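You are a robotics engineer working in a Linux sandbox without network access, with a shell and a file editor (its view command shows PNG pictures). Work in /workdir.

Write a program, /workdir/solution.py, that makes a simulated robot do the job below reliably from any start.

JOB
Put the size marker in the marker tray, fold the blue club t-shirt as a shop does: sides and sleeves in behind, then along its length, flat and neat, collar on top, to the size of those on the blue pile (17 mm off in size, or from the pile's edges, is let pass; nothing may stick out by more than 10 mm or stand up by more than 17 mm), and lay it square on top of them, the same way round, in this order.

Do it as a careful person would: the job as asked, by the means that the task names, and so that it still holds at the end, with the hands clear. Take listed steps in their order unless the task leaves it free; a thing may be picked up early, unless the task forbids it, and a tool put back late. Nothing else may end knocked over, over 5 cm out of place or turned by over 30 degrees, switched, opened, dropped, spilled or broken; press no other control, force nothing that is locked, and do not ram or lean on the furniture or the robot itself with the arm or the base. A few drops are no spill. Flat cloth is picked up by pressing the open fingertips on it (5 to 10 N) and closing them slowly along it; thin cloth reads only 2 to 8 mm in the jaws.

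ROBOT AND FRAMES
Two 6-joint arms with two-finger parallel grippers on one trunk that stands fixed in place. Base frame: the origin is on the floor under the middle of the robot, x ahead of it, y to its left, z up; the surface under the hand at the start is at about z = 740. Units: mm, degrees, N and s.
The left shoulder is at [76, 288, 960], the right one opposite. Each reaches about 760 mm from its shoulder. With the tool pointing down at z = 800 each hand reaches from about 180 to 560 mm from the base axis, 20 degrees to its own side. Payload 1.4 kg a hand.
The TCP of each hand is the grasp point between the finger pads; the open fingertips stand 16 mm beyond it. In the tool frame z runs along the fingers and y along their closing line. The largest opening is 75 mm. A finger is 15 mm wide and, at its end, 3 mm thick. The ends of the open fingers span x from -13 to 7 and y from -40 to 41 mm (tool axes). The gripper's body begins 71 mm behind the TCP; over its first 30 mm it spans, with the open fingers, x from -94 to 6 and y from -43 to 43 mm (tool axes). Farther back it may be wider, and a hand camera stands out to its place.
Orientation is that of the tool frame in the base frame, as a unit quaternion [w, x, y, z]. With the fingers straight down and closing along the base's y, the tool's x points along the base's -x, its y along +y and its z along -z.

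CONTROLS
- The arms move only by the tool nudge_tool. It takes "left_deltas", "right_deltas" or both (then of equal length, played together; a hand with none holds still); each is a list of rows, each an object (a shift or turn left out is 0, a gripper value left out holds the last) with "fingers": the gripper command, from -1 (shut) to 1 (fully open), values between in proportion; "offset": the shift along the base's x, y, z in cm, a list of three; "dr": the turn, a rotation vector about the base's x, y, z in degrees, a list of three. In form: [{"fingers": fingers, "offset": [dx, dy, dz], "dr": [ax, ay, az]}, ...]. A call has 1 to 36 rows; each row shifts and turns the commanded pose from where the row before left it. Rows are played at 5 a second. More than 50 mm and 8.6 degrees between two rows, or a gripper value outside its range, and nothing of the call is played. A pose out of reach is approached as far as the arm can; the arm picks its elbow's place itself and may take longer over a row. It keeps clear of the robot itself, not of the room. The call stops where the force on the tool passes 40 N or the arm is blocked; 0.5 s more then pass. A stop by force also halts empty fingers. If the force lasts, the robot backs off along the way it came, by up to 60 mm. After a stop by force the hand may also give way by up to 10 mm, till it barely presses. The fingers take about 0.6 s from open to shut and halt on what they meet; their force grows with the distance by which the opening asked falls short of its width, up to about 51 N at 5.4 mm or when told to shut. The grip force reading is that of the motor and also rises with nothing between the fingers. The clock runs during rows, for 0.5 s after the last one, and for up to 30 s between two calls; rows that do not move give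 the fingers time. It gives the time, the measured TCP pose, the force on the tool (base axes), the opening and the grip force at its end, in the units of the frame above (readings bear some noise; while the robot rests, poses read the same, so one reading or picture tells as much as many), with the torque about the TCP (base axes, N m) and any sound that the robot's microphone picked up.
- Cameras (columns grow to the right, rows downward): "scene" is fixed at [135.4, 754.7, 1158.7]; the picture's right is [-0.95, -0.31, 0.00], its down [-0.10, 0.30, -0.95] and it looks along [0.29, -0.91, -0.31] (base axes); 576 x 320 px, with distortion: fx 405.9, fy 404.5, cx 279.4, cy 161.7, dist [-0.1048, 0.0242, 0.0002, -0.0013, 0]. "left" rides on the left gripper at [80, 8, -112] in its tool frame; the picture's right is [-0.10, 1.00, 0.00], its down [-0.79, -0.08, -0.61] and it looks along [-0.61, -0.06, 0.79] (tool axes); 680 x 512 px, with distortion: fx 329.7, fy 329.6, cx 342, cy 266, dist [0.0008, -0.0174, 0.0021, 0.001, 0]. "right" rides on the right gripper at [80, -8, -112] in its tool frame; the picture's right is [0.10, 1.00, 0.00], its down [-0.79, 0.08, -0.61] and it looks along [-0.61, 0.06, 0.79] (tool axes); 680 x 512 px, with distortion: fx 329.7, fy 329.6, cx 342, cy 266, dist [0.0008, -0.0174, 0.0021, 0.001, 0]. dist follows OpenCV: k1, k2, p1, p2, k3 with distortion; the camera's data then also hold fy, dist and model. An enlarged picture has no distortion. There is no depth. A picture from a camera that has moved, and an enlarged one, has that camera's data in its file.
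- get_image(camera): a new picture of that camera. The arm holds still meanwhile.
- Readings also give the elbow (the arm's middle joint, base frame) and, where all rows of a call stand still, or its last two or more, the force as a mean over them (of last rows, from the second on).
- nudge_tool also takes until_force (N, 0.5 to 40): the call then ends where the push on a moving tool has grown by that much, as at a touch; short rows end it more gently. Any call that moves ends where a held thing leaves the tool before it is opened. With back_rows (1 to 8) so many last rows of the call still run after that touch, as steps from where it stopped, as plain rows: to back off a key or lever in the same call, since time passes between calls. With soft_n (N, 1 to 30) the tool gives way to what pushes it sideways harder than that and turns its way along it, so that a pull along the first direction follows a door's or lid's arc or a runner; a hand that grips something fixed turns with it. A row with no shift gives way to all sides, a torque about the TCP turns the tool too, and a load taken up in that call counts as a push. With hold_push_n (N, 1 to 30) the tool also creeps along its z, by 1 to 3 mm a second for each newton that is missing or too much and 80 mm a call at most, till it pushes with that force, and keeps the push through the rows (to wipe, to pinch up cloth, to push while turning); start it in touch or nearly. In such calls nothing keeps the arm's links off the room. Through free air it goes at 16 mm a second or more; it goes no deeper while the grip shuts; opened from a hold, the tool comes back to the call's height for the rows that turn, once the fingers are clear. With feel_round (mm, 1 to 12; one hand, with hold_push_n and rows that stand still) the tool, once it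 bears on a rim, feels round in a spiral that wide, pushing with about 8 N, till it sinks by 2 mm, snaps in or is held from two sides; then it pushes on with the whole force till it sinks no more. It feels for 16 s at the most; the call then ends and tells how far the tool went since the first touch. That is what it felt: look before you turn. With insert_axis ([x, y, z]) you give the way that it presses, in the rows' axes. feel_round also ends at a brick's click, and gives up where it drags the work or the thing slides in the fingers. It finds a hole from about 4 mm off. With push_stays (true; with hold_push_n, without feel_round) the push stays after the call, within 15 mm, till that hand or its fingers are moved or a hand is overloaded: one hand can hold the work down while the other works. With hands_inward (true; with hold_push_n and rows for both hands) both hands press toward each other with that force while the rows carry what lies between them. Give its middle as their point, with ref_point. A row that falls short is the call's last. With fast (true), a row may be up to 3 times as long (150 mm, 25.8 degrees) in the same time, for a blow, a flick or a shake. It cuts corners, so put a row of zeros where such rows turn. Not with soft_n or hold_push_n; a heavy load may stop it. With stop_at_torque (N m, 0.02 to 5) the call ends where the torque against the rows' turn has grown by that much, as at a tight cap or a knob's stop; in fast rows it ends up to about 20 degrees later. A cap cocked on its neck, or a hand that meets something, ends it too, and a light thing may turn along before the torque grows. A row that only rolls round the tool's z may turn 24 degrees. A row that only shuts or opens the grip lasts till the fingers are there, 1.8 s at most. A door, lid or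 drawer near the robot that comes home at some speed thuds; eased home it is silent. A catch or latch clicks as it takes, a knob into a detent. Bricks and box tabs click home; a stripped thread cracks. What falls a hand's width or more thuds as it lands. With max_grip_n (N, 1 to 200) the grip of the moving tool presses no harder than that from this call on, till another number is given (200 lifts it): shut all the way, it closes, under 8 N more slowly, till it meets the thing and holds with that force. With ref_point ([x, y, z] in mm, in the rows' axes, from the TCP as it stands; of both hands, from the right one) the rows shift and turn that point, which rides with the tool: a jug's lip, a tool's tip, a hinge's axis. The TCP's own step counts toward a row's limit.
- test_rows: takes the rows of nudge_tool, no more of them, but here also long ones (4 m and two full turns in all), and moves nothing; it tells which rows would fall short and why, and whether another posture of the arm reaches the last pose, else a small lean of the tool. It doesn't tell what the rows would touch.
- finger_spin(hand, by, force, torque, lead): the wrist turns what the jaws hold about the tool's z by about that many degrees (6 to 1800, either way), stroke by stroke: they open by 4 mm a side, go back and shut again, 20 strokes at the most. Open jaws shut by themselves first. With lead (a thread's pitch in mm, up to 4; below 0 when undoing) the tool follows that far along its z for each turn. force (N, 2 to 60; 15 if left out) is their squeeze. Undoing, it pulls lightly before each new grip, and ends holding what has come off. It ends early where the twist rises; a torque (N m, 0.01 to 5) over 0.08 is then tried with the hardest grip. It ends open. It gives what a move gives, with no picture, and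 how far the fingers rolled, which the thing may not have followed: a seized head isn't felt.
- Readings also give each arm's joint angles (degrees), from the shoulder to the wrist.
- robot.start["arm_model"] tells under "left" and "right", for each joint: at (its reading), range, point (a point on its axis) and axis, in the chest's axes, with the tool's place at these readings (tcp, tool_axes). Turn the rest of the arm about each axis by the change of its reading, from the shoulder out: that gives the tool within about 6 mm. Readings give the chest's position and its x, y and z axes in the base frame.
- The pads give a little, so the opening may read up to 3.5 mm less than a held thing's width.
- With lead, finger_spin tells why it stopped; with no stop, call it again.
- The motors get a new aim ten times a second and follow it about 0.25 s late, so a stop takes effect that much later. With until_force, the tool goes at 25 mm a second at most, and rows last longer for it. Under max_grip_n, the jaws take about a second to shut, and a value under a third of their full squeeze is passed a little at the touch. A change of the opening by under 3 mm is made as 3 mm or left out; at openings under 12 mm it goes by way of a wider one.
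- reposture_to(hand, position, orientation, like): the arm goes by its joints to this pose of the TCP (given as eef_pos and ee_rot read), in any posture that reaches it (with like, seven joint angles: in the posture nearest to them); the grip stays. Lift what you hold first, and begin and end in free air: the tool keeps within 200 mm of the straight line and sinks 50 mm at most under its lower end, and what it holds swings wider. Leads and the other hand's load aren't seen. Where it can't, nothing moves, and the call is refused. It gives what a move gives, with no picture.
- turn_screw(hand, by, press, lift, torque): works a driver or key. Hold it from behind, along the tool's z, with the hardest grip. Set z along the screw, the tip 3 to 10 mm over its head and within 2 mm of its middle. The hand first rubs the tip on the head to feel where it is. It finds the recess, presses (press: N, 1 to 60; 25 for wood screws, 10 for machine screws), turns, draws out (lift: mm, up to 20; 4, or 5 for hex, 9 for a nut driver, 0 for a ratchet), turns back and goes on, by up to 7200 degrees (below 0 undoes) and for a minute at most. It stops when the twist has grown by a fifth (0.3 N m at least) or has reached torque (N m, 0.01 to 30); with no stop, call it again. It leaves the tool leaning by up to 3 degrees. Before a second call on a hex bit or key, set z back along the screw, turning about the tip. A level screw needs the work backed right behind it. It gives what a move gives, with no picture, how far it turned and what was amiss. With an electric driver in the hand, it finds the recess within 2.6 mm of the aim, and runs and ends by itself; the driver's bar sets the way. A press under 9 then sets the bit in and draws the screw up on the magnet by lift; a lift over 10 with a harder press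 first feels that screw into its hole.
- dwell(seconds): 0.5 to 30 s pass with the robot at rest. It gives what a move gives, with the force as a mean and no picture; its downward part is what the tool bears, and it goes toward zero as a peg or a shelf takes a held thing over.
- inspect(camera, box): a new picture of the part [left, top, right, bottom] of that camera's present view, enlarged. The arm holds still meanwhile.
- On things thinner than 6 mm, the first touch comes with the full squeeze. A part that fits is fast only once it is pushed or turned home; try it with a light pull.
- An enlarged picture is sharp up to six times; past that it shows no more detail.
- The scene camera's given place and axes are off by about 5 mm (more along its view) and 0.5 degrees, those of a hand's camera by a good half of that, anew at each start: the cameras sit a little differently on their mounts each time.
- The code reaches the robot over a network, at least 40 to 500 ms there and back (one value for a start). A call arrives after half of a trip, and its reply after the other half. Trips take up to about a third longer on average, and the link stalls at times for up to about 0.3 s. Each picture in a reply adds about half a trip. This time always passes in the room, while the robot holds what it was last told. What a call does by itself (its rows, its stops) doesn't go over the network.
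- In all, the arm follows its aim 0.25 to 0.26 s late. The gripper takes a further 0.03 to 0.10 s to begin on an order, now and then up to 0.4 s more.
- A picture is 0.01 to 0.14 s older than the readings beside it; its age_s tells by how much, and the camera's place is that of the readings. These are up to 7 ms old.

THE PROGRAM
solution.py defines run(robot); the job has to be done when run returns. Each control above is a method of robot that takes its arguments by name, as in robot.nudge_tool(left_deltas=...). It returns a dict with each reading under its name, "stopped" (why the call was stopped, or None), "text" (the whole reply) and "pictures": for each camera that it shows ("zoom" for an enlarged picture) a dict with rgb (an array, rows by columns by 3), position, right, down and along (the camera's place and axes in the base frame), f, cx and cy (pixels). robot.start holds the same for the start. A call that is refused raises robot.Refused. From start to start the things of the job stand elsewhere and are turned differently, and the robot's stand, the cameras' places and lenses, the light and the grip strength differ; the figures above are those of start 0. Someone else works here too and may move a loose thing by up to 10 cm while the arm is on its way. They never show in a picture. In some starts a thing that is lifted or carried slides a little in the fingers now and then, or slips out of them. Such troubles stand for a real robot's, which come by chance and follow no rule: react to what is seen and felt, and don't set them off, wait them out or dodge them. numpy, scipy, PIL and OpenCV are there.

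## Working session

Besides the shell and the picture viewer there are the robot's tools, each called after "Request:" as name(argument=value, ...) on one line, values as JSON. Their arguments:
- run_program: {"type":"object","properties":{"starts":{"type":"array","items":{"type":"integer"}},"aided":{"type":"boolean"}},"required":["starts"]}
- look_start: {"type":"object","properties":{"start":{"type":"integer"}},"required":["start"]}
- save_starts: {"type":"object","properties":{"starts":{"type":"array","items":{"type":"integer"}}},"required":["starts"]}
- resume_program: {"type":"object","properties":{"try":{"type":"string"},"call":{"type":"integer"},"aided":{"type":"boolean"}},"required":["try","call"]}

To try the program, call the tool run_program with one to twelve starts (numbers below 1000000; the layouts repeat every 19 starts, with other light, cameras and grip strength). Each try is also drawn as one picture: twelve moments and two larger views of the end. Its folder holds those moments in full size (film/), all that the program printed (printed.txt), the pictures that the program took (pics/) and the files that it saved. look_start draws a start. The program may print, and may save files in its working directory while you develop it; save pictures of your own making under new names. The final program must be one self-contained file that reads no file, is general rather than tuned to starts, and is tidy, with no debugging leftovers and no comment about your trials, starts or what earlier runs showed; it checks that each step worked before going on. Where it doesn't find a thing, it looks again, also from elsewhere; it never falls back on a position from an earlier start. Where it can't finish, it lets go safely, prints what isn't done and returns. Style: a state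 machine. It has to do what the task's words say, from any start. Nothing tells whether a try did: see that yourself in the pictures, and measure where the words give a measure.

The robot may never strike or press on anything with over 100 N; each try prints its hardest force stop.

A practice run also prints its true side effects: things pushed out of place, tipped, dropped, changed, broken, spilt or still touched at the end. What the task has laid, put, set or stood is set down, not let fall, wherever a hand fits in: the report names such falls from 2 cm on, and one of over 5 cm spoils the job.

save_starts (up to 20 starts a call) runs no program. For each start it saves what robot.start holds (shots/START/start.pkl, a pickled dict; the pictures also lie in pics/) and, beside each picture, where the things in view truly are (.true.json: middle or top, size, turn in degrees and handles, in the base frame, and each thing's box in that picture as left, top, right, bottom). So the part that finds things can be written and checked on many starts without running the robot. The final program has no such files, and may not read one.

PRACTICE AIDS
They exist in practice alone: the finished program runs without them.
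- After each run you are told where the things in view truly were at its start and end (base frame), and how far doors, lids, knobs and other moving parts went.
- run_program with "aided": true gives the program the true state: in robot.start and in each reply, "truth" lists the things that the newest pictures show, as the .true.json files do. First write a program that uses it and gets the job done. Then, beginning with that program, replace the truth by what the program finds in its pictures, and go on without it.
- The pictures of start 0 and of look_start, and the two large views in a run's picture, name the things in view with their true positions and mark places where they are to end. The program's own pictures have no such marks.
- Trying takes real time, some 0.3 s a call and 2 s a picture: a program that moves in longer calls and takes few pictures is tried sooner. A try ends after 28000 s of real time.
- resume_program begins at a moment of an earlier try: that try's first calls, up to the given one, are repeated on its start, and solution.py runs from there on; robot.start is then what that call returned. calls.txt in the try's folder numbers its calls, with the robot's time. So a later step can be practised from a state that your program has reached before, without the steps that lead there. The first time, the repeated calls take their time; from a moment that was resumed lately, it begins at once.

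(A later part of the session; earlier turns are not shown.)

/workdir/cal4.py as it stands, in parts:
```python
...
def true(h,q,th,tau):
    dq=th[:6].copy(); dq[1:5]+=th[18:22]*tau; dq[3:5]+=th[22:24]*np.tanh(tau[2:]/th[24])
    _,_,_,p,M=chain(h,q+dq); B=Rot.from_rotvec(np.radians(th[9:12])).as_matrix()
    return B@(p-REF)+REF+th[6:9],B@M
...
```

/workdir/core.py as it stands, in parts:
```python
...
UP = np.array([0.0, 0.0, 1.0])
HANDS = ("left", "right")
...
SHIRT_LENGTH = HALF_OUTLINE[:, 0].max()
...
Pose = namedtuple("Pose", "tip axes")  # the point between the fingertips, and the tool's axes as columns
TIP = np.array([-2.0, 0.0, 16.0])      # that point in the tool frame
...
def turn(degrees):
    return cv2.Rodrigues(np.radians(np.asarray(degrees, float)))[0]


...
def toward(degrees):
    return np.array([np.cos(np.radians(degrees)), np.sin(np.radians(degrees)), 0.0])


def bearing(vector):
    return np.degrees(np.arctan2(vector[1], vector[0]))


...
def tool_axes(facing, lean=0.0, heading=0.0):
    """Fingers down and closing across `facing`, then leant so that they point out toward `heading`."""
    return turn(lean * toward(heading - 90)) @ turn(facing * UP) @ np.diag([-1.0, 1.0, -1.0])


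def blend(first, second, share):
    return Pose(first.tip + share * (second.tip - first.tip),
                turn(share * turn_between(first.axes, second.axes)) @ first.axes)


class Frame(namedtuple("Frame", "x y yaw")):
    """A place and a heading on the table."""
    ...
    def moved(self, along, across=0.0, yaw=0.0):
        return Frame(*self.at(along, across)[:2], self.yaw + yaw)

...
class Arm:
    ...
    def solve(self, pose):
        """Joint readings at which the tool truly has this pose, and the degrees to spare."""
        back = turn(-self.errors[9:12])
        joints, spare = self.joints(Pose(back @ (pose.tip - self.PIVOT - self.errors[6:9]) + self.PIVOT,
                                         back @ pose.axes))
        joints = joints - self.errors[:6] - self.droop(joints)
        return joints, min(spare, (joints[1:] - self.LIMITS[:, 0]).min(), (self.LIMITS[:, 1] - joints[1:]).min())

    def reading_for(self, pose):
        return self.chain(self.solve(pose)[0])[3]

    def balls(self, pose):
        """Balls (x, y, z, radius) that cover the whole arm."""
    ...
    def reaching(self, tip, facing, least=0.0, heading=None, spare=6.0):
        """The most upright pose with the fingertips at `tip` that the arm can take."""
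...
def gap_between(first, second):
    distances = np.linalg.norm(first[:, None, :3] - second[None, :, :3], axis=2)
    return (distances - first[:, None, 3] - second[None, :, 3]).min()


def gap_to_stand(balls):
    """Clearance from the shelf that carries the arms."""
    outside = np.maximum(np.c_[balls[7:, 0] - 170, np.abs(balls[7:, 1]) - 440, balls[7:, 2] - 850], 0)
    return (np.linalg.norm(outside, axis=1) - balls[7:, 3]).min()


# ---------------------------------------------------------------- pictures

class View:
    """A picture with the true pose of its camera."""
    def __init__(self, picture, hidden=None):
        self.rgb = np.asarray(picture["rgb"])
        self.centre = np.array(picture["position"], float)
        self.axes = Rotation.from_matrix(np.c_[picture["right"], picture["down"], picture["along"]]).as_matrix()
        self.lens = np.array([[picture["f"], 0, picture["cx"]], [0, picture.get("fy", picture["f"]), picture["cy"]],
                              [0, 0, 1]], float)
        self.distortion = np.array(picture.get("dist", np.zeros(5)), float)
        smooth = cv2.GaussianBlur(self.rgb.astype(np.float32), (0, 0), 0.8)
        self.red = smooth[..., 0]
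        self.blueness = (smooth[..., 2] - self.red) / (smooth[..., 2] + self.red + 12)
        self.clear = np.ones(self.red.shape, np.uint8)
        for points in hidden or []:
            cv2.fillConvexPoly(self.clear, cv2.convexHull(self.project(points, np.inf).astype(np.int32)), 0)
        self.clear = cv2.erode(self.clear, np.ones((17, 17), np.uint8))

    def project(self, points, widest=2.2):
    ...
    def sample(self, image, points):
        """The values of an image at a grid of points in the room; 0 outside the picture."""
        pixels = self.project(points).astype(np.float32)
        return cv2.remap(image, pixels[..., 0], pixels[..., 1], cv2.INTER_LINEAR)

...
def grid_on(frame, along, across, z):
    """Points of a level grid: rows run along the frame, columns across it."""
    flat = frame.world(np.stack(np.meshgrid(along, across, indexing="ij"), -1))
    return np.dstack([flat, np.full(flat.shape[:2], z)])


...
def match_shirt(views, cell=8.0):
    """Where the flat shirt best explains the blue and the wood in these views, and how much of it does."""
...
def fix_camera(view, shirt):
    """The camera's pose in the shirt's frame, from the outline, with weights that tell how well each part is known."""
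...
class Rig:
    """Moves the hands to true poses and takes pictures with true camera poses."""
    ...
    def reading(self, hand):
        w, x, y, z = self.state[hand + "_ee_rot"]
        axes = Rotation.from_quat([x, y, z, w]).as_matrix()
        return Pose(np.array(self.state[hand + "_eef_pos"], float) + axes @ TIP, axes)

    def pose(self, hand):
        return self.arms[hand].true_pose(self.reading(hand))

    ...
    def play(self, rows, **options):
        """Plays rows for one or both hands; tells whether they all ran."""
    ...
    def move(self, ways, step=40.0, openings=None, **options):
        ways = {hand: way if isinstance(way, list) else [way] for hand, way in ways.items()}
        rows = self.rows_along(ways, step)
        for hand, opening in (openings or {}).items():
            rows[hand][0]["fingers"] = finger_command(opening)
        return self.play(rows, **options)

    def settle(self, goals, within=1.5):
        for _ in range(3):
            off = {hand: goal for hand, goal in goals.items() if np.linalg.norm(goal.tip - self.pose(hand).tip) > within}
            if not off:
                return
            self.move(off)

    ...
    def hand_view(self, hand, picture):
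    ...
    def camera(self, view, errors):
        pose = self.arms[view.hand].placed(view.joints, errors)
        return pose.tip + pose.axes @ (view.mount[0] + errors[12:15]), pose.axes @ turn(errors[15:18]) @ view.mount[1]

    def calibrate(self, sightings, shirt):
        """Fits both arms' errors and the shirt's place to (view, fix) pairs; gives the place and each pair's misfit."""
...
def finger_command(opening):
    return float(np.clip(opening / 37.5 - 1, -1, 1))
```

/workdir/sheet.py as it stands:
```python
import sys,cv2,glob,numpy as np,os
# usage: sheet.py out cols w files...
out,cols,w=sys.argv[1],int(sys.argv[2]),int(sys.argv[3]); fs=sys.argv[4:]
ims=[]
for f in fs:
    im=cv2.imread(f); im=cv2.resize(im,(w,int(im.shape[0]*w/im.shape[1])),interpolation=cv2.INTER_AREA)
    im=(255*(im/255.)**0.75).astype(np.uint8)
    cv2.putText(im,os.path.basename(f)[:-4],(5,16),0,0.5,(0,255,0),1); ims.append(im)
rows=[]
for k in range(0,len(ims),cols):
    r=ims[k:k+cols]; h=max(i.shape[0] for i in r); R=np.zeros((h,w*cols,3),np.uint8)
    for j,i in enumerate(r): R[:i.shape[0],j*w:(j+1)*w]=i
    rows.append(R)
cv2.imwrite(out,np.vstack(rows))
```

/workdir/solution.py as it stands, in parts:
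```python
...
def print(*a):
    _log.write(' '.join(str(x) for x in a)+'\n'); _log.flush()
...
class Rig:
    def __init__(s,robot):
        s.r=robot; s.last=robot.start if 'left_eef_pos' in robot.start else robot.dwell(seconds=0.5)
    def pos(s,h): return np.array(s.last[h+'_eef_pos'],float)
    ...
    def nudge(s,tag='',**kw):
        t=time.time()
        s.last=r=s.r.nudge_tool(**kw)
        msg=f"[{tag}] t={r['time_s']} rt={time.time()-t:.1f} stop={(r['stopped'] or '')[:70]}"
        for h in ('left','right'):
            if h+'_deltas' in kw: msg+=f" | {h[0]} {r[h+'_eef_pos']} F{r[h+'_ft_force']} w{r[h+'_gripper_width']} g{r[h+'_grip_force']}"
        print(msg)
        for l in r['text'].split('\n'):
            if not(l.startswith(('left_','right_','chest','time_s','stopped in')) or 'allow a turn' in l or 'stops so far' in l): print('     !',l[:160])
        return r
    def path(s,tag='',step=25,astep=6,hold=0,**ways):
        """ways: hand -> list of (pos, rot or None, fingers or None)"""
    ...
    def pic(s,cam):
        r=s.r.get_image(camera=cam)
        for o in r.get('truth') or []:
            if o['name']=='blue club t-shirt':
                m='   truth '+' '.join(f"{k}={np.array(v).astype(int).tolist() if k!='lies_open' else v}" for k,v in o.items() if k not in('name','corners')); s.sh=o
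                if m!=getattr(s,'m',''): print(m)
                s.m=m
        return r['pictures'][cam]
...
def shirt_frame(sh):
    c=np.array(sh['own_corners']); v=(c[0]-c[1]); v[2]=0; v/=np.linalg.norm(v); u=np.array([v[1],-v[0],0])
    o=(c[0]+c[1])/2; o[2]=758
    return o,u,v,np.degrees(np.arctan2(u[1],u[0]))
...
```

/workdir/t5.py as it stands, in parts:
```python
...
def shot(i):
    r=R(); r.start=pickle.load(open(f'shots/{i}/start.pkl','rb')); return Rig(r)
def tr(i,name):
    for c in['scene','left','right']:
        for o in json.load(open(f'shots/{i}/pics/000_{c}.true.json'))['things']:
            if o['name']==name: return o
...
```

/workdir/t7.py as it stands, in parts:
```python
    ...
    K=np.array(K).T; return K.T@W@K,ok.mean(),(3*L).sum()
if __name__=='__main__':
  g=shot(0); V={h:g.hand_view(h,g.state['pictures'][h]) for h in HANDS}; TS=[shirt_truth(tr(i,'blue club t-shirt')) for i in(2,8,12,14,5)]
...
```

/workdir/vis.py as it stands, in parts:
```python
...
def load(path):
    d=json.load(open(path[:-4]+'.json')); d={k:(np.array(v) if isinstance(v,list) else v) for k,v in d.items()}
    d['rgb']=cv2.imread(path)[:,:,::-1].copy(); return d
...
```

```bash
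cd /workdir; cat > part2.py <<'E'


# ---------------------------------------------------------------- surveying

# Looks at the flat shirt for the left hand, mirrored for the right one:
# mm short of its middle, mm aside, height, degrees of spin, least lean and sideways tilt.
SURVEY = [(100, 60, 1000, 0, 6, 25), (0, 75, 880, 80, 0, 0), (150, -60, 875, 20, 16, 25), (100, 0, 875, -60, 0, 25),
          (150, 75, 875, -60, 16, -25), (0, 0, 930, 0, 0, -25)]


def survey_pose(arm, middle, short, aside, height, spin, lean, tilt):
    mirror, way = np.sign(arm.base[1]), bearing(middle - arm.base)
    radius = np.clip(np.linalg.norm((middle - arm.base)[:2]) - short, 330, 440)
    tip = arm.base * [1, 1, 0] + radius * toward(way) + mirror * aside * toward(way + 90) + height * UP
    return Pose(tip, turn(mirror * tilt * toward(way)) @ arm.reaching(tip, way + mirror * spin, lean, spare=14).axes)


def rest_pose(arm):
    tip = arm.base * [1, 1, 0] + [270, 0, 1000]
    return arm.reaching(tip, 0)


def sight(view, shirt):
    """The camera fixed on the flat shirt's outline, or None."""
    fix = fix_camera(view, shirt)
    if fix is None or fix.share < 0.7:
        other = fix_camera(view, match_shirt([view])[0])
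        if other is not None and (fix is None or other.share > fix.share):
            fix = other
    return fix if fix is not None and fix.share > 0.55 else None


def survey(rig):
    pictures = rig.state["pictures"]
    views = [rig.hand_view(hand, pictures[hand]) for hand in HANDS]
    shirt, score = match_shirt(views + [View(pictures["scene"])])
    sightings = [(view, fix) for view in views if (fix := sight(view, shirt))]
    if sightings:
        shirt, _ = rig.calibrate(sightings, shirt)
    for hand, other in (HANDS, HANDS[::-1]):
        rig.move({other: rest_pose(rig.arms[other])}, openings={other: 75})
        for look in SURVEY:
            rig.move({hand: survey_pose(rig.arms[hand], shirt.at(SHIRT_LENGTH / 2, 0), *look)}, openings={hand: 75})
            view = rig.look(hand)
            views.append(view)
            if fix := sight(view, shirt):
                sightings.append((view, fix))
                shirt, misfit = rig.calibrate(sightings, shirt)
            log("survey", hand, fix and round(fix.share, 2), np.array(shirt))
    log("misfit", misfit)
    for view in views:
        view.centre, view.axes = rig.camera(view, rig.arms[view.hand].errors)
    return shirt, views
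E
cat > devkit.py <<'E'

# ---------------------------------------------------------------- dev only
import time, pickle, os
np.set_printoptions(precision=1, suppress=True, linewidth=200)
_log = open('log.txt', 'a')
def log(*a):
    _log.write(' '.join(str(x) for x in a) + '\n'); _log.flush()
def truth(r, name):
    return ([o for o in r.get('truth') or [] if o['name'] == name] + [None])[0]
def shirt_truth(sh):
    c=np.array(sh['own_corners'])[:,:2]; v=(c[0]-c[1])+(c[3]-c[2]); return Frame(*c.mean(0),bearing(v)-90).moved(-173.5)
class Spy:
    def __init__(s, r): s.r = r; s.start = r.start; s.Refused = r.Refused; s.n = 0; s.m = ''; s.tag = ''; s.rig=None; s.seen={}
    def __getattr__(s, k):
        def f(**kw):
            t = time.time(); r = getattr(s.r, k)(**kw); s.n += 1
            for o in r.get('truth') or []: s.seen[o['name']]=o
            if 'left_eef_pos' in r:
                msg = f"{s.n} [{s.tag}] t={r['time_s']} rt={time.time()-t:.0f} {(r['stopped'] or '')[:70]}"
                old=s.rig.state; s.rig.state=r
                for h in HANDS:
                    if h + '_deltas' in kw: msg += f" | {h[0]} {s.rig.pose(h).tip} F{np.round(r[h+'_ft_force']).astype(int)} w{r[h+'_gripper_width']} g{r[h+'_grip_force']}"
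                s.rig.state=old
                log(msg)
                for l in r['text'].split('\n'):
                    if not (l.startswith(('left_', 'right_', 'chest', 'time_s', 'stopped in')) or 'allow a turn' in l or 'stops so far' in l): log('     !', l[:170])
            o = truth(r, 'blue club t-shirt')
            if o:
                m = '   truth ' + ' '.join(f"{k}={np.array(v).astype(int).tolist() if k!='lies_open' else v}" for k, v in o.items() if k not in ('name', 'corners', 'box'))
                if m != s.m: log(m)
                s.m = m
            return r
        return f
def begin(robot):
    spy = Spy(robot); rig = Rig(spy); spy.rig = rig
    if 'left_eef_pos' not in robot.start: rig.state = spy.dwell(seconds=0.5)
    return rig
def key(rig):
    p = rig.robot.r.get_image(camera='scene')['pictures']['scene']
    return '/workdir/tmp/state_%d_%d_%d.pkl' % tuple(int(round(x * 10)) for x in p['position'])
def calibrated(rig):
    k = rig.key = key(rig)
    if os.path.exists(k):
        d = pickle.load(open(k, 'rb')); shirt = Frame(*d['shirt'])
        for h in HANDS: rig.arms[h].errors = d[h]
    else:
        shirt, views = survey(rig)
        pickle.dump(dict(shirt=tuple(shirt), **{h: rig.arms[h].errors for h in HANDS}), open(k, 'wb'))
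    for h in HANDS: log(h, rig.arms[h].errors)
    o = truth(rig.robot.start, 'blue club t-shirt')
    log('shirt', np.array(shirt), o and np.array(shirt) - shirt_truth(o))
    return shirt
def check(rig, ways, n=5):
    at = {h: rig.pose(h) for h in HANDS}; m = [999] * 4
    ways = {h: w if isinstance(w, list) else [w] for h, w in ways.items()}
    for goals in zip(*ways.values()):
        goals = {**at, **dict(zip(ways, goals))}
        for t in np.arange(1, n + 1) / n:
            P = {h: blend(at[h], goals[h], t) for h in HANDS}; B = {h: rig.arms[h].balls(P[h]) for h in HANDS}
            m = np.minimum(m, [rig.arms[h].solve(P[h])[1] for h in HANDS] + [gap_between(*B.values()), min(gap_to_stand(b) for b in B.values())])
        at = goals
    return m
def go(rig, tag, ways, **kw):
    rig.robot.tag = tag; m = check(rig, ways)
    if (m < [2, 2, 25, 15]).any(): log('   tight', tag, m)
    return rig.move(ways, **kw)
def plan_view(views, frame=Frame(0, 0, 0), xr=(150, 850), yr=(-500, 500), z=746, s=1.0):
    G = grid_on(frame, np.arange(xr[1], xr[0], -s), np.arange(yr[1], yr[0], -s), z); out = np.zeros(G.shape, np.float32); W = np.zeros(G.shape[:2], np.float32) + 1e-9
    for v in views:
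        d = v.centre - G; w = (d[..., 2] / np.linalg.norm(d, axis=2)) ** 12 * v.sample(cv2.erode(v.clear, np.ones((3, 3)), borderValue=0).astype(np.float32), G)
        out += v.sample(v.rgb, G) * w[..., None]; W += w
    im = (255 * (out / W[..., None] / 255) ** .7).astype(np.uint8)
    for x in range(-1000, 1000, 100):
        if xr[0] < x <= xr[1]: r = int((xr[1] - x) / s); im[r, ::4] = 255; cv2.putText(im, str(x), (2, r - 2), 0, 0.4, (255, 0, 0), 1)
        if yr[0] < x <= yr[1]: c = int((yr[1] - x) / s); im[::4, c] = 255; cv2.putText(im, str(x), (c + 2, 12), 0, 0.4, (255, 0, 0), 1)
    return im
def overview(rig, middle, name):
    """both hands look at the middle from their own sides"""
    ways = {}
    for h in HANDS:
        arm = rig.arms[h]; m = np.sign(arm.base[1])
        tip = np.array([middle[0] - 40, middle[1] + m * 170, 980.]); d = (tip - arm.base)[:2]; tip[:2] -= d * max(0, 1 - 470 / np.linalg.norm(d))
        p = arm.reaching(tip, -m * 70); ways[h] = Pose(tip, turn([m * 10, 0, 0]) @ p.axes)
    go(rig, 'look', ways, openings={h: 75 for h in HANDS})
    views = [rig.look(h) for h in HANDS]
    cv2.imwrite(name + '.png', plan_view(views, xr=(130, 830), yr=(int(middle[1]) - 400, int(middle[1]) + 400))[..., ::-1])
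    return views
E
cat > mk.sh <<'E'
#!/bin/bash
cat core.py part2.py devkit.py "$@" > solution.py
E
cat > t8.py <<'E'
import os
exec(open('core.py').read()); exec(open('part2.py').read()); os.chdir('tmp'); exec(open('../devkit.py').read()); os.chdir('..')
import json
class R: pass
def shot(i):
    r=R(); r.start=pickle.load(open(f'shots/{i}/start.pkl','rb')); return Rig(r)
def tr(i,name):
    for c in['scene','left','right']:
        for o in json.load(open(f'shots/{i}/pics/000_{c}.true.json'))['things']:
            if o['name']==name: return o
def put(g,ways):
    g.state=dict(g.state)
    for h,w in ways.items():
        p=g.arms[h].reading_for(w[-1] if isinstance(w,list) else w); q=Rotation.from_matrix(p.axes).as_quat()
        g.state[h+'_eef_pos']=p.tip-p.axes@TIP; g.state[h+'_ee_rot']=[q[3],*q[:3]]
if __name__=='__main__':
  for i in range(19):
    g=shot(i); T=shirt_truth(tr(i,'blue club t-shirt')); m=[]
    for h,o in(HANDS,HANDS[::-1]):
        for w in[{o:rest_pose(g.arms[o])}]+[{h:survey_pose(g.arms[h],T.at(226,0),*l)} for l in SURVEY]:
            m.append(check(g,w)); put(g,w)
    print(i,np.min(m,0),np.argmin(m,0))
E
python3 t8.py
```

```text
0 [  7.1   5.9 109.4  95. ] [ 8  0 11 10]
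1 [ 2.6  7.1 97.1 88.4] [ 1  1 11 10]
2 [ 4.5  7.1 97.  88. ] [ 1  1 11 10]
3 [  5.1   7.1 106.2  93.3] [ 1  1 11 10]
4 [  7.1   7.1 122.  100.2] [ 8  1 11  3]
5 [ 7.1  7.1 97.3 88.4] [ 8  1 11 10]
6 [ 7.1  7.1 97.6 88.8] [ 8  1 11 10]
7 [  7.1   7.1 103.4  91.9] [ 8  1 11 10]
8 [ 2.7  4.  99.8 88.7] [1 0 4 3]
9 [  4.4   7.1 115.2  96.7] [ 1  1 11  3]
10 [  7.1   7.  115.8  89.8] [ 8  0 11 10]
11 [  6.7   7.1 107.7  92.9] [ 1  1 11 10]
12 [  7.1   3.5 121.  101.1] [ 8  0 11 10]
13 [  7.1   7.1 113.2  88.9] [ 1  1 11 10]
14 [  7.1   6.2 139.8 107.9] [ 8  0 11  3]
15 [  4.9   3.  119.   97.6] [ 1  0 11  3]
16 [ 7.1  7.1 99.1 89.5] [ 8  1 11 10]
17 [  7.1   7.1 106.7  90.9] [ 8  1 11 10]
18 [  5.8   7.1 108.8  91. ] [ 1  1 11 10]
```

```bash
cd /workdir; cat >> devkit.py <<'E'
HEMS=[(273,130),(199,141),(180,131),(254,152),(284,60),(198,173),(248,86),(246,115),(208,-145),(270,134),(236,49),(261,35),(295,79),(220,49),(302,13),(279,53),(246,162),(242,65),(240,80)]
TRAYS=[(555,-275),(555,-275),(505,-275),(555,-325),(605,-375),(505,-275),(505,-275),(555,-325),(505,-525),(555,-325),(555,-325),(555,-325),(555,-325),(505,-325),(605,-375),(555,-325),(555,-275),(555,-325),(555,-325)]
def layout(shirt):
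    return int(np.argmin([np.hypot(shirt.x-x,shirt.y-y) for x,y in HEMS]))
def lifted(pose, dz): return Pose(pose.tip + dz * UP, pose.axes)
def on_table(pose): return lifted(pose, 6 * abs(pose.axes[2, 0]))
def zoom(rig, p, half=60):
    v = rig.sv = getattr(rig, 'sv', None) or rig.look('scene'); u = v.project(np.array([p]))[0]
    x, y = np.clip(u[0], half, 576 - half), np.clip(u[1], half * .56, 320 - half * .56)
    rig.robot.inspect(camera='scene', box=[int(x - half), int(y - half * .55), int(x + half), int(y + half * .55)])
def pinch(rig, poses, widths, drift=None, push=7, n=4, axis=True):
    rig.robot.tag = 'pinch'
    go(rig, 'near', {h: lifted(p, 5) for h, p in poses.items()}, step=15)
    rig.settle({h: lifted(p, 5) for h, p in poses.items()})
    rows = {}
    for h in poses:
        d = (drift or {}).get(h, np.zeros(3)) / 10 / n
        rows[h] = [{'fingers': finger_command(widths[h])}] + [{'fingers': finger_command(w), 'offset': list(d)} for w in np.linspace(widths[h], 0, n + 1)[1:]]
    rig.robot.tag = 'pinch'
    rig.play(rows, hold_push_n=push, **({'insert_axis': [0, 0, -1]} if axis else {}))
E
cat > e8.py <<'E'
def run(robot):
    rig=begin(robot); S=calibrated(rig); L=layout(S); edge=TRAYS[L][0]-380; yc=TRAYS[L][1]+440; A=rig.arms
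    go(rig,'rest',{h:rest_pose(A[h]) for h in HANDS})
    if L in(15,9):
        goal=Frame(edge+262,yc,70).moved(-226); c0=S.moved(226); c1=goal.moved(226)
        spots={'left':(90,70),'right':(-90,-70)} if L==15 else {'right':(10,0)}
        def at(t,z):
            F=Frame(*(np.array(c0)+t*(np.array(c1)-c0))); return {h:A[h].reaching(F.at(*sp,z),F.yaw-(35 if L==15 else 0),least=8 if L==15 else 0) for h,sp in spots.items()}
        op={h:40 if L==15 else 75 for h in spots}
        go(rig,'above',at(0,800),openings=op); go(rig,'near',at(0,748),step=15); rig.settle(at(0,748))
        rig.robot.tag='press'; rig.play({h:[{'offset':[0,0,0]}]*2 for h in spots},hold_push_n=4)
        ws=[at(t,743) for t in np.linspace(0,1,5)[1:]]
        go(rig,'slide',{h:[w[h] for w in ws] for h in spots},step=12,hold_push_n=4)
        rig.look('scene')
        go(rig,'up',{h:lifted(rig.pose(h),70) for h in spots},step=20)
        overview(rig,c1.at(0,0),'v1'); rig.look('scene'); return
    W=95; SL,SH=412,8
    pr=on_table(A['right'].reaching(S.at(SH,W),S.yaw+90,heading=S.yaw+90,least=10,spare=12))
    go(rig,'above',{'right':lifted(pr,50)},openings={'right':30})
    pinch(rig,{'right':pr},{'right':30},drift={'right':12*toward(S.yaw)}); rig.look('right'); zoom(rig,pr.tip)
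    pr=on_table(Pose(S.at(SH+10,W),tool_axes(S.yaw+90,42,S.yaw+80)))
    go(rig,'lean',{'right':lifted(pr,8)})
    pl=on_table(A['left'].reaching(S.at(SL,W),S.yaw,heading=S.yaw,least=36,spare=12))
    go(rig,'above',{'left':[Pose(pl.tip+[-120,40,110],pl.axes),lifted(pl,30)]},openings={'left':40})
    pinch(rig,{'left':pl},{'left':40}); rig.look('left'); zoom(rig,pl.tip)
    span=SL-SH-10; F0=S.moved((SL+SH+10)/2,W); F1=Frame(edge+225,yc,65).moved((SL+SH+10)/2-226,W)
    def way(F,z,ll=20,lr=20): return {'left':A['left'].reaching(F.at(span/2,0,z),F.yaw-15,least=ll),'right':A['right'].reaching(F.at(-span/2,0,z),min(F.yaw+90,120),least=lr)}
    def run_(tag,ws,**kw): return go(rig,tag,{h:[w[h] for w in ws] for h in HANDS},**kw)
    h=270 if L==17 else 210; T=F1.moved(0,-h); M=F0.moved(0,-60,3); mid=lambda t:Frame(*(np.array(M)+t*(np.array(T)-M)))
    run_('up',[way(M,743+80,36,40),way(mid(.33),743+170,30,35),way(mid(.66),743+h,25,25),way(T,743+h)],step=22)
    rig.look('scene')
    run_('lay',[way(F1.moved(0,-d),743+z) for d,z in[(h*.75,h*.8),(100,100)]],step=18); rig.look('scene')
    run_('lay',[way(F1.moved(0,-d),743+z,15,15) for d,z in[(30,35),(0,10)]],step=14); rig.look('left'); rig.look('right')
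    rig.robot.tag='open'; rig.play({h:[{'fingers':finger_command(22)}]*2 for h in HANDS})
    run_('off',[way(F1.moved(0,8),743+25,15,15),way(F1.moved(0,10),743+80,15,15)],step=15)
    overview(rig,F1.at(0,-95),'v1'); rig.look('scene')
E
./mk.sh e8.py; cat > show.sh <<'E'
#!/bin/bash
# show.sh nruns npics cols width
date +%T; fs=""; vs=""
for r in $(ls -d runs/* | tail -$1); do echo "== $r"; grep -v "${SKIP:-^survey}" $r/log.txt | cut -c1-210 | tail -n ${N:-60}; grep -A14 Traceback $r/printed.txt; fs="$fs $(ls $r/pics/*.png | tail -n $2)"; vs="$vs $(ls $r/v*.png 2>/dev/null)"; done
python3 sheet.py tmp/a.png ${3:-4} ${4:-440} $fs; [ -n "$(echo $vs)" ] && python3 sheet.py tmp/b.png ${VC:-3} ${VW:-620} $vs; true
E
sed -i 's/os.path.basename(f)\[:-4\]/(f.split("\/")[1][-7:]+" " if f.startswith("runs") else "")+os.path.basename(f)[:-4]/; s/im=(255\*(im\/255.)\*\*0.75)/im=(255*(im\/255.)**(1 if "\/v" in f else 0.75))/' sheet.py
```

```text
(no output)
```

Request:
run_program(starts=[15,17,0,9], aided=true)

```text
start 15: the program ran to its end; ended at 72 s after 41 calls; force stops 0; side effects: none; picture: runs/010_start15/film.png
truly, at the start (base frame, mm): size marker middle [282.0, -316.0, 812.0], turned -88.0 degrees; tray top [555.0, -325.0, 744.0], turned -90.0 degrees; blue club t-shirt middle [506.0, 99.0, 742.0], its own corners (two of the hem, then the upper outer ends) [[246.0, 216.0, 742.0], [313.0, -110.0, 742.0], [669.0, -125.0, 743.0], [568.0, 369.0, 743.0]], the middle of its top edge [705.0, 140.0, 742.0], 100% lying open; folded club t-shirt middle [327.0, -315.0, 792.0], turned -88.0 degrees; folded club t-shirt middle [335.0, -307.0, 771.0], turned -86.0 degrees; folded club t-shirt middle [329.0, -316.0, 750.0], turned -89.0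 degrees; marker tray middle [555.0, -325.0, 748.0], turned -90.0 degrees
truly, at the end (base frame, mm): size marker middle [282.0, -316.0, 812.0], turned -88.0 degrees; tray top [555.0, -325.0, 744.0], turned -90.0 degrees; blue club t-shirt middle [456.0, 125.0, 742.0], its own corners (two of the hem, then the upper outer ends) [[206.0, 6.0, 742.0], [493.0, -154.0, 742.0], [731.0, 110.0, 742.0], [284.0, 337.0, 742.0]], the middle of its top edge [544.0, 299.0, 742.0], 100% lying open; folded club t-shirt middle [327.0, -315.0, 792.0], turned -88.0 degrees; folded club t-shirt middle [335.0, -307.0, 771.0], turned -86.0 degrees; folded club t-shirt middle [329.0, -316.0, 750.0], turned -89.0 degrees; marker tray middle [555.0, -325.0, 748.0], turned -90.0 degrees

start 17: the program ran to its end; ended at 91 s after 58 calls; force stops 0; side effects: none; picture: runs/010_start17/film.png
truly, at the start (base frame, mm): size marker middle [289.0, -290.0, 812.0], turned -82.0 degrees; tray top [555.0, -325.0, 744.0], turned -90.0 degrees; blue club t-shirt middle [470.0, 109.0, 742.0], its own corners (two of the hem, then the upper outer ends) [[211.0, 228.0, 742.0], [274.0, -98.0, 742.0], [631.0, -117.0, 743.0], [534.0, 378.0, 743.0]], the middle of its top edge [669.0, 148.0, 742.0], 100% lying open; folded club t-shirt middle [334.0, -285.0, 792.0], turned -82.0 degrees; folded club t-shirt middle [340.0, -274.0, 771.0], turned -81.0 degrees; folded club t-shirt middle [336.0, -282.0, 750.0], turned -84.0 degrees; marker tray middle [555.0, -325.0, 748.0], turned -90.0 degrees
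truly, at the end (base frame, mm): size marker middle [289.0, -290.0, 812.0], turned -82.0 degrees; tray top [555.0, -325.0, 744.0], turned -90.0 degrees; blue club t-shirt middle [476.0, 110.0, 742.0], its own corners (two of the hem, then the upper outer ends) [[219.0, 229.0, 742.0], [277.0, -94.0, 742.0], [631.0, -118.0, 741.0], [543.0, 377.0, 742.0]], the middle of its top edge [675.0, 145.0, 742.0], 100% lying open; folded club t-shirt middle [334.0, -285.0, 792.0], turned -82.0 degrees; folded club t-shirt middle [340.0, -274.0, 771.0], turned -81.0 degrees; folded club t-shirt middle [336.0, -282.0, 750.0], turned -84.0 degrees; marker tray middle [555.0, -325.0, 748.0], turned -90.0 degrees

start 0: the program ran to its end; ended at 88 s after 59 calls; force stops 0; side effects: none; picture: runs/010_start0/film.png
truly, at the start (base frame, mm): size marker middle [284.0, -279.0, 812.0], turned -88.0 degrees; tray top [555.0, -275.0, 744.0], turned -90.0 degrees; blue club t-shirt middle [505.0, 131.0, 742.0], its own corners (two of the hem, then the upper outer ends) [[273.0, 297.0, 742.0], [274.0, -36.0, 742.0], [621.0, -121.0, 743.0], [619.0, 384.0, 743.0]], the middle of its top edge [708.0, 132.0, 742.0], 100% lying open; folded club t-shirt middle [330.0, -278.0, 792.0], turned -88.0 degrees; folded club t-shirt middle [337.0, -271.0, 771.0], turned -87.0 degrees; folded club t-shirt middle [331.0, -279.0, 750.0], turned -90.0 degrees; marker tray middle [555.0, -275.0, 748.0], turned -90.0 degrees
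truly, at the end (base frame, mm): size marker middle [284.0, -279.0, 812.0], turned -88.0 degrees; blue club t-shirt middle [474.0, 208.0, 753.0], its own corners (two of the hem, then the upper outer ends) [[303.0, 312.0, 742.0], [358.0, -14.0, 744.0], [686.0, 151.0, 742.0], [503.0, 295.0, 759.0]], the middle of its top edge [510.0, 330.0, 748.0], 62% lying open; folded club t-shirt middle [330.0, -278.0, 792.0], turned -88.0 degrees; folded club t-shirt middle [337.0, -271.0, 771.0], turned -87.0 degrees; folded club t-shirt middle [331.0, -279.0, 750.0], turned -90.0 degrees; marker tray middle [555.0, -275.0, 748.0], turned -90.0 degrees

start 9: the program ran to its end; ended at 61 s after 41 calls; force stops 0; side effects: none; picture: runs/010_start9/film.png
truly, at the start (base frame, mm): size marker middle [297.0, -262.0, 812.0], turned -86.0 degrees; tray top [555.0, -325.0, 744.0], turned -90.0 degrees; blue club t-shirt middle [500.0, 104.0, 742.0], its own corners (two of the hem, then the upper outer ends) [[292.0, 299.0, 742.0], [249.0, -31.0, 742.0], [581.0, -161.0, 743.0], [647.0, 339.0, 743.0]], the middle of its top edge [701.0, 78.0, 742.0], 100% lying open; folded club t-shirt middle [342.0, -259.0, 792.0], turned -85.0 degrees; folded club t-shirt middle [349.0, -250.0, 771.0], turned -84.0 degrees; folded club t-shirt middle [344.0, -258.0, 750.0], turned -87.0 degrees; marker tray middle [555.0, -325.0, 748.0], turned -90.0 degrees
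truly, at the end (base frame, mm): size marker middle [297.0, -262.0, 812.0], turned -86.0 degrees; tray top [555.0, -325.0, 744.0], turned -90.0 degrees; blue club t-shirt middle [487.0, 110.0, 743.0], its own corners (two of the hem, then the upper outer ends) [[288.0, 298.0, 742.0], [254.0, -33.0, 742.0], [577.0, -143.0, 742.0], [620.0, 342.0, 742.0]], the middle of its top edge [679.0, 90.0, 742.0], 99% lying open; folded club t-shirt middle [342.0, -259.0, 792.0], turned -85.0 degrees; folded club t-shirt middle [349.0, -250.0, 771.0], turned -84.0 degrees; folded club t-shirt middle [344.0, -258.0, 750.0], turned -87.0 degrees; marker tray middle [555.0, -325.0, 748.0], turned -90.0 degrees
```

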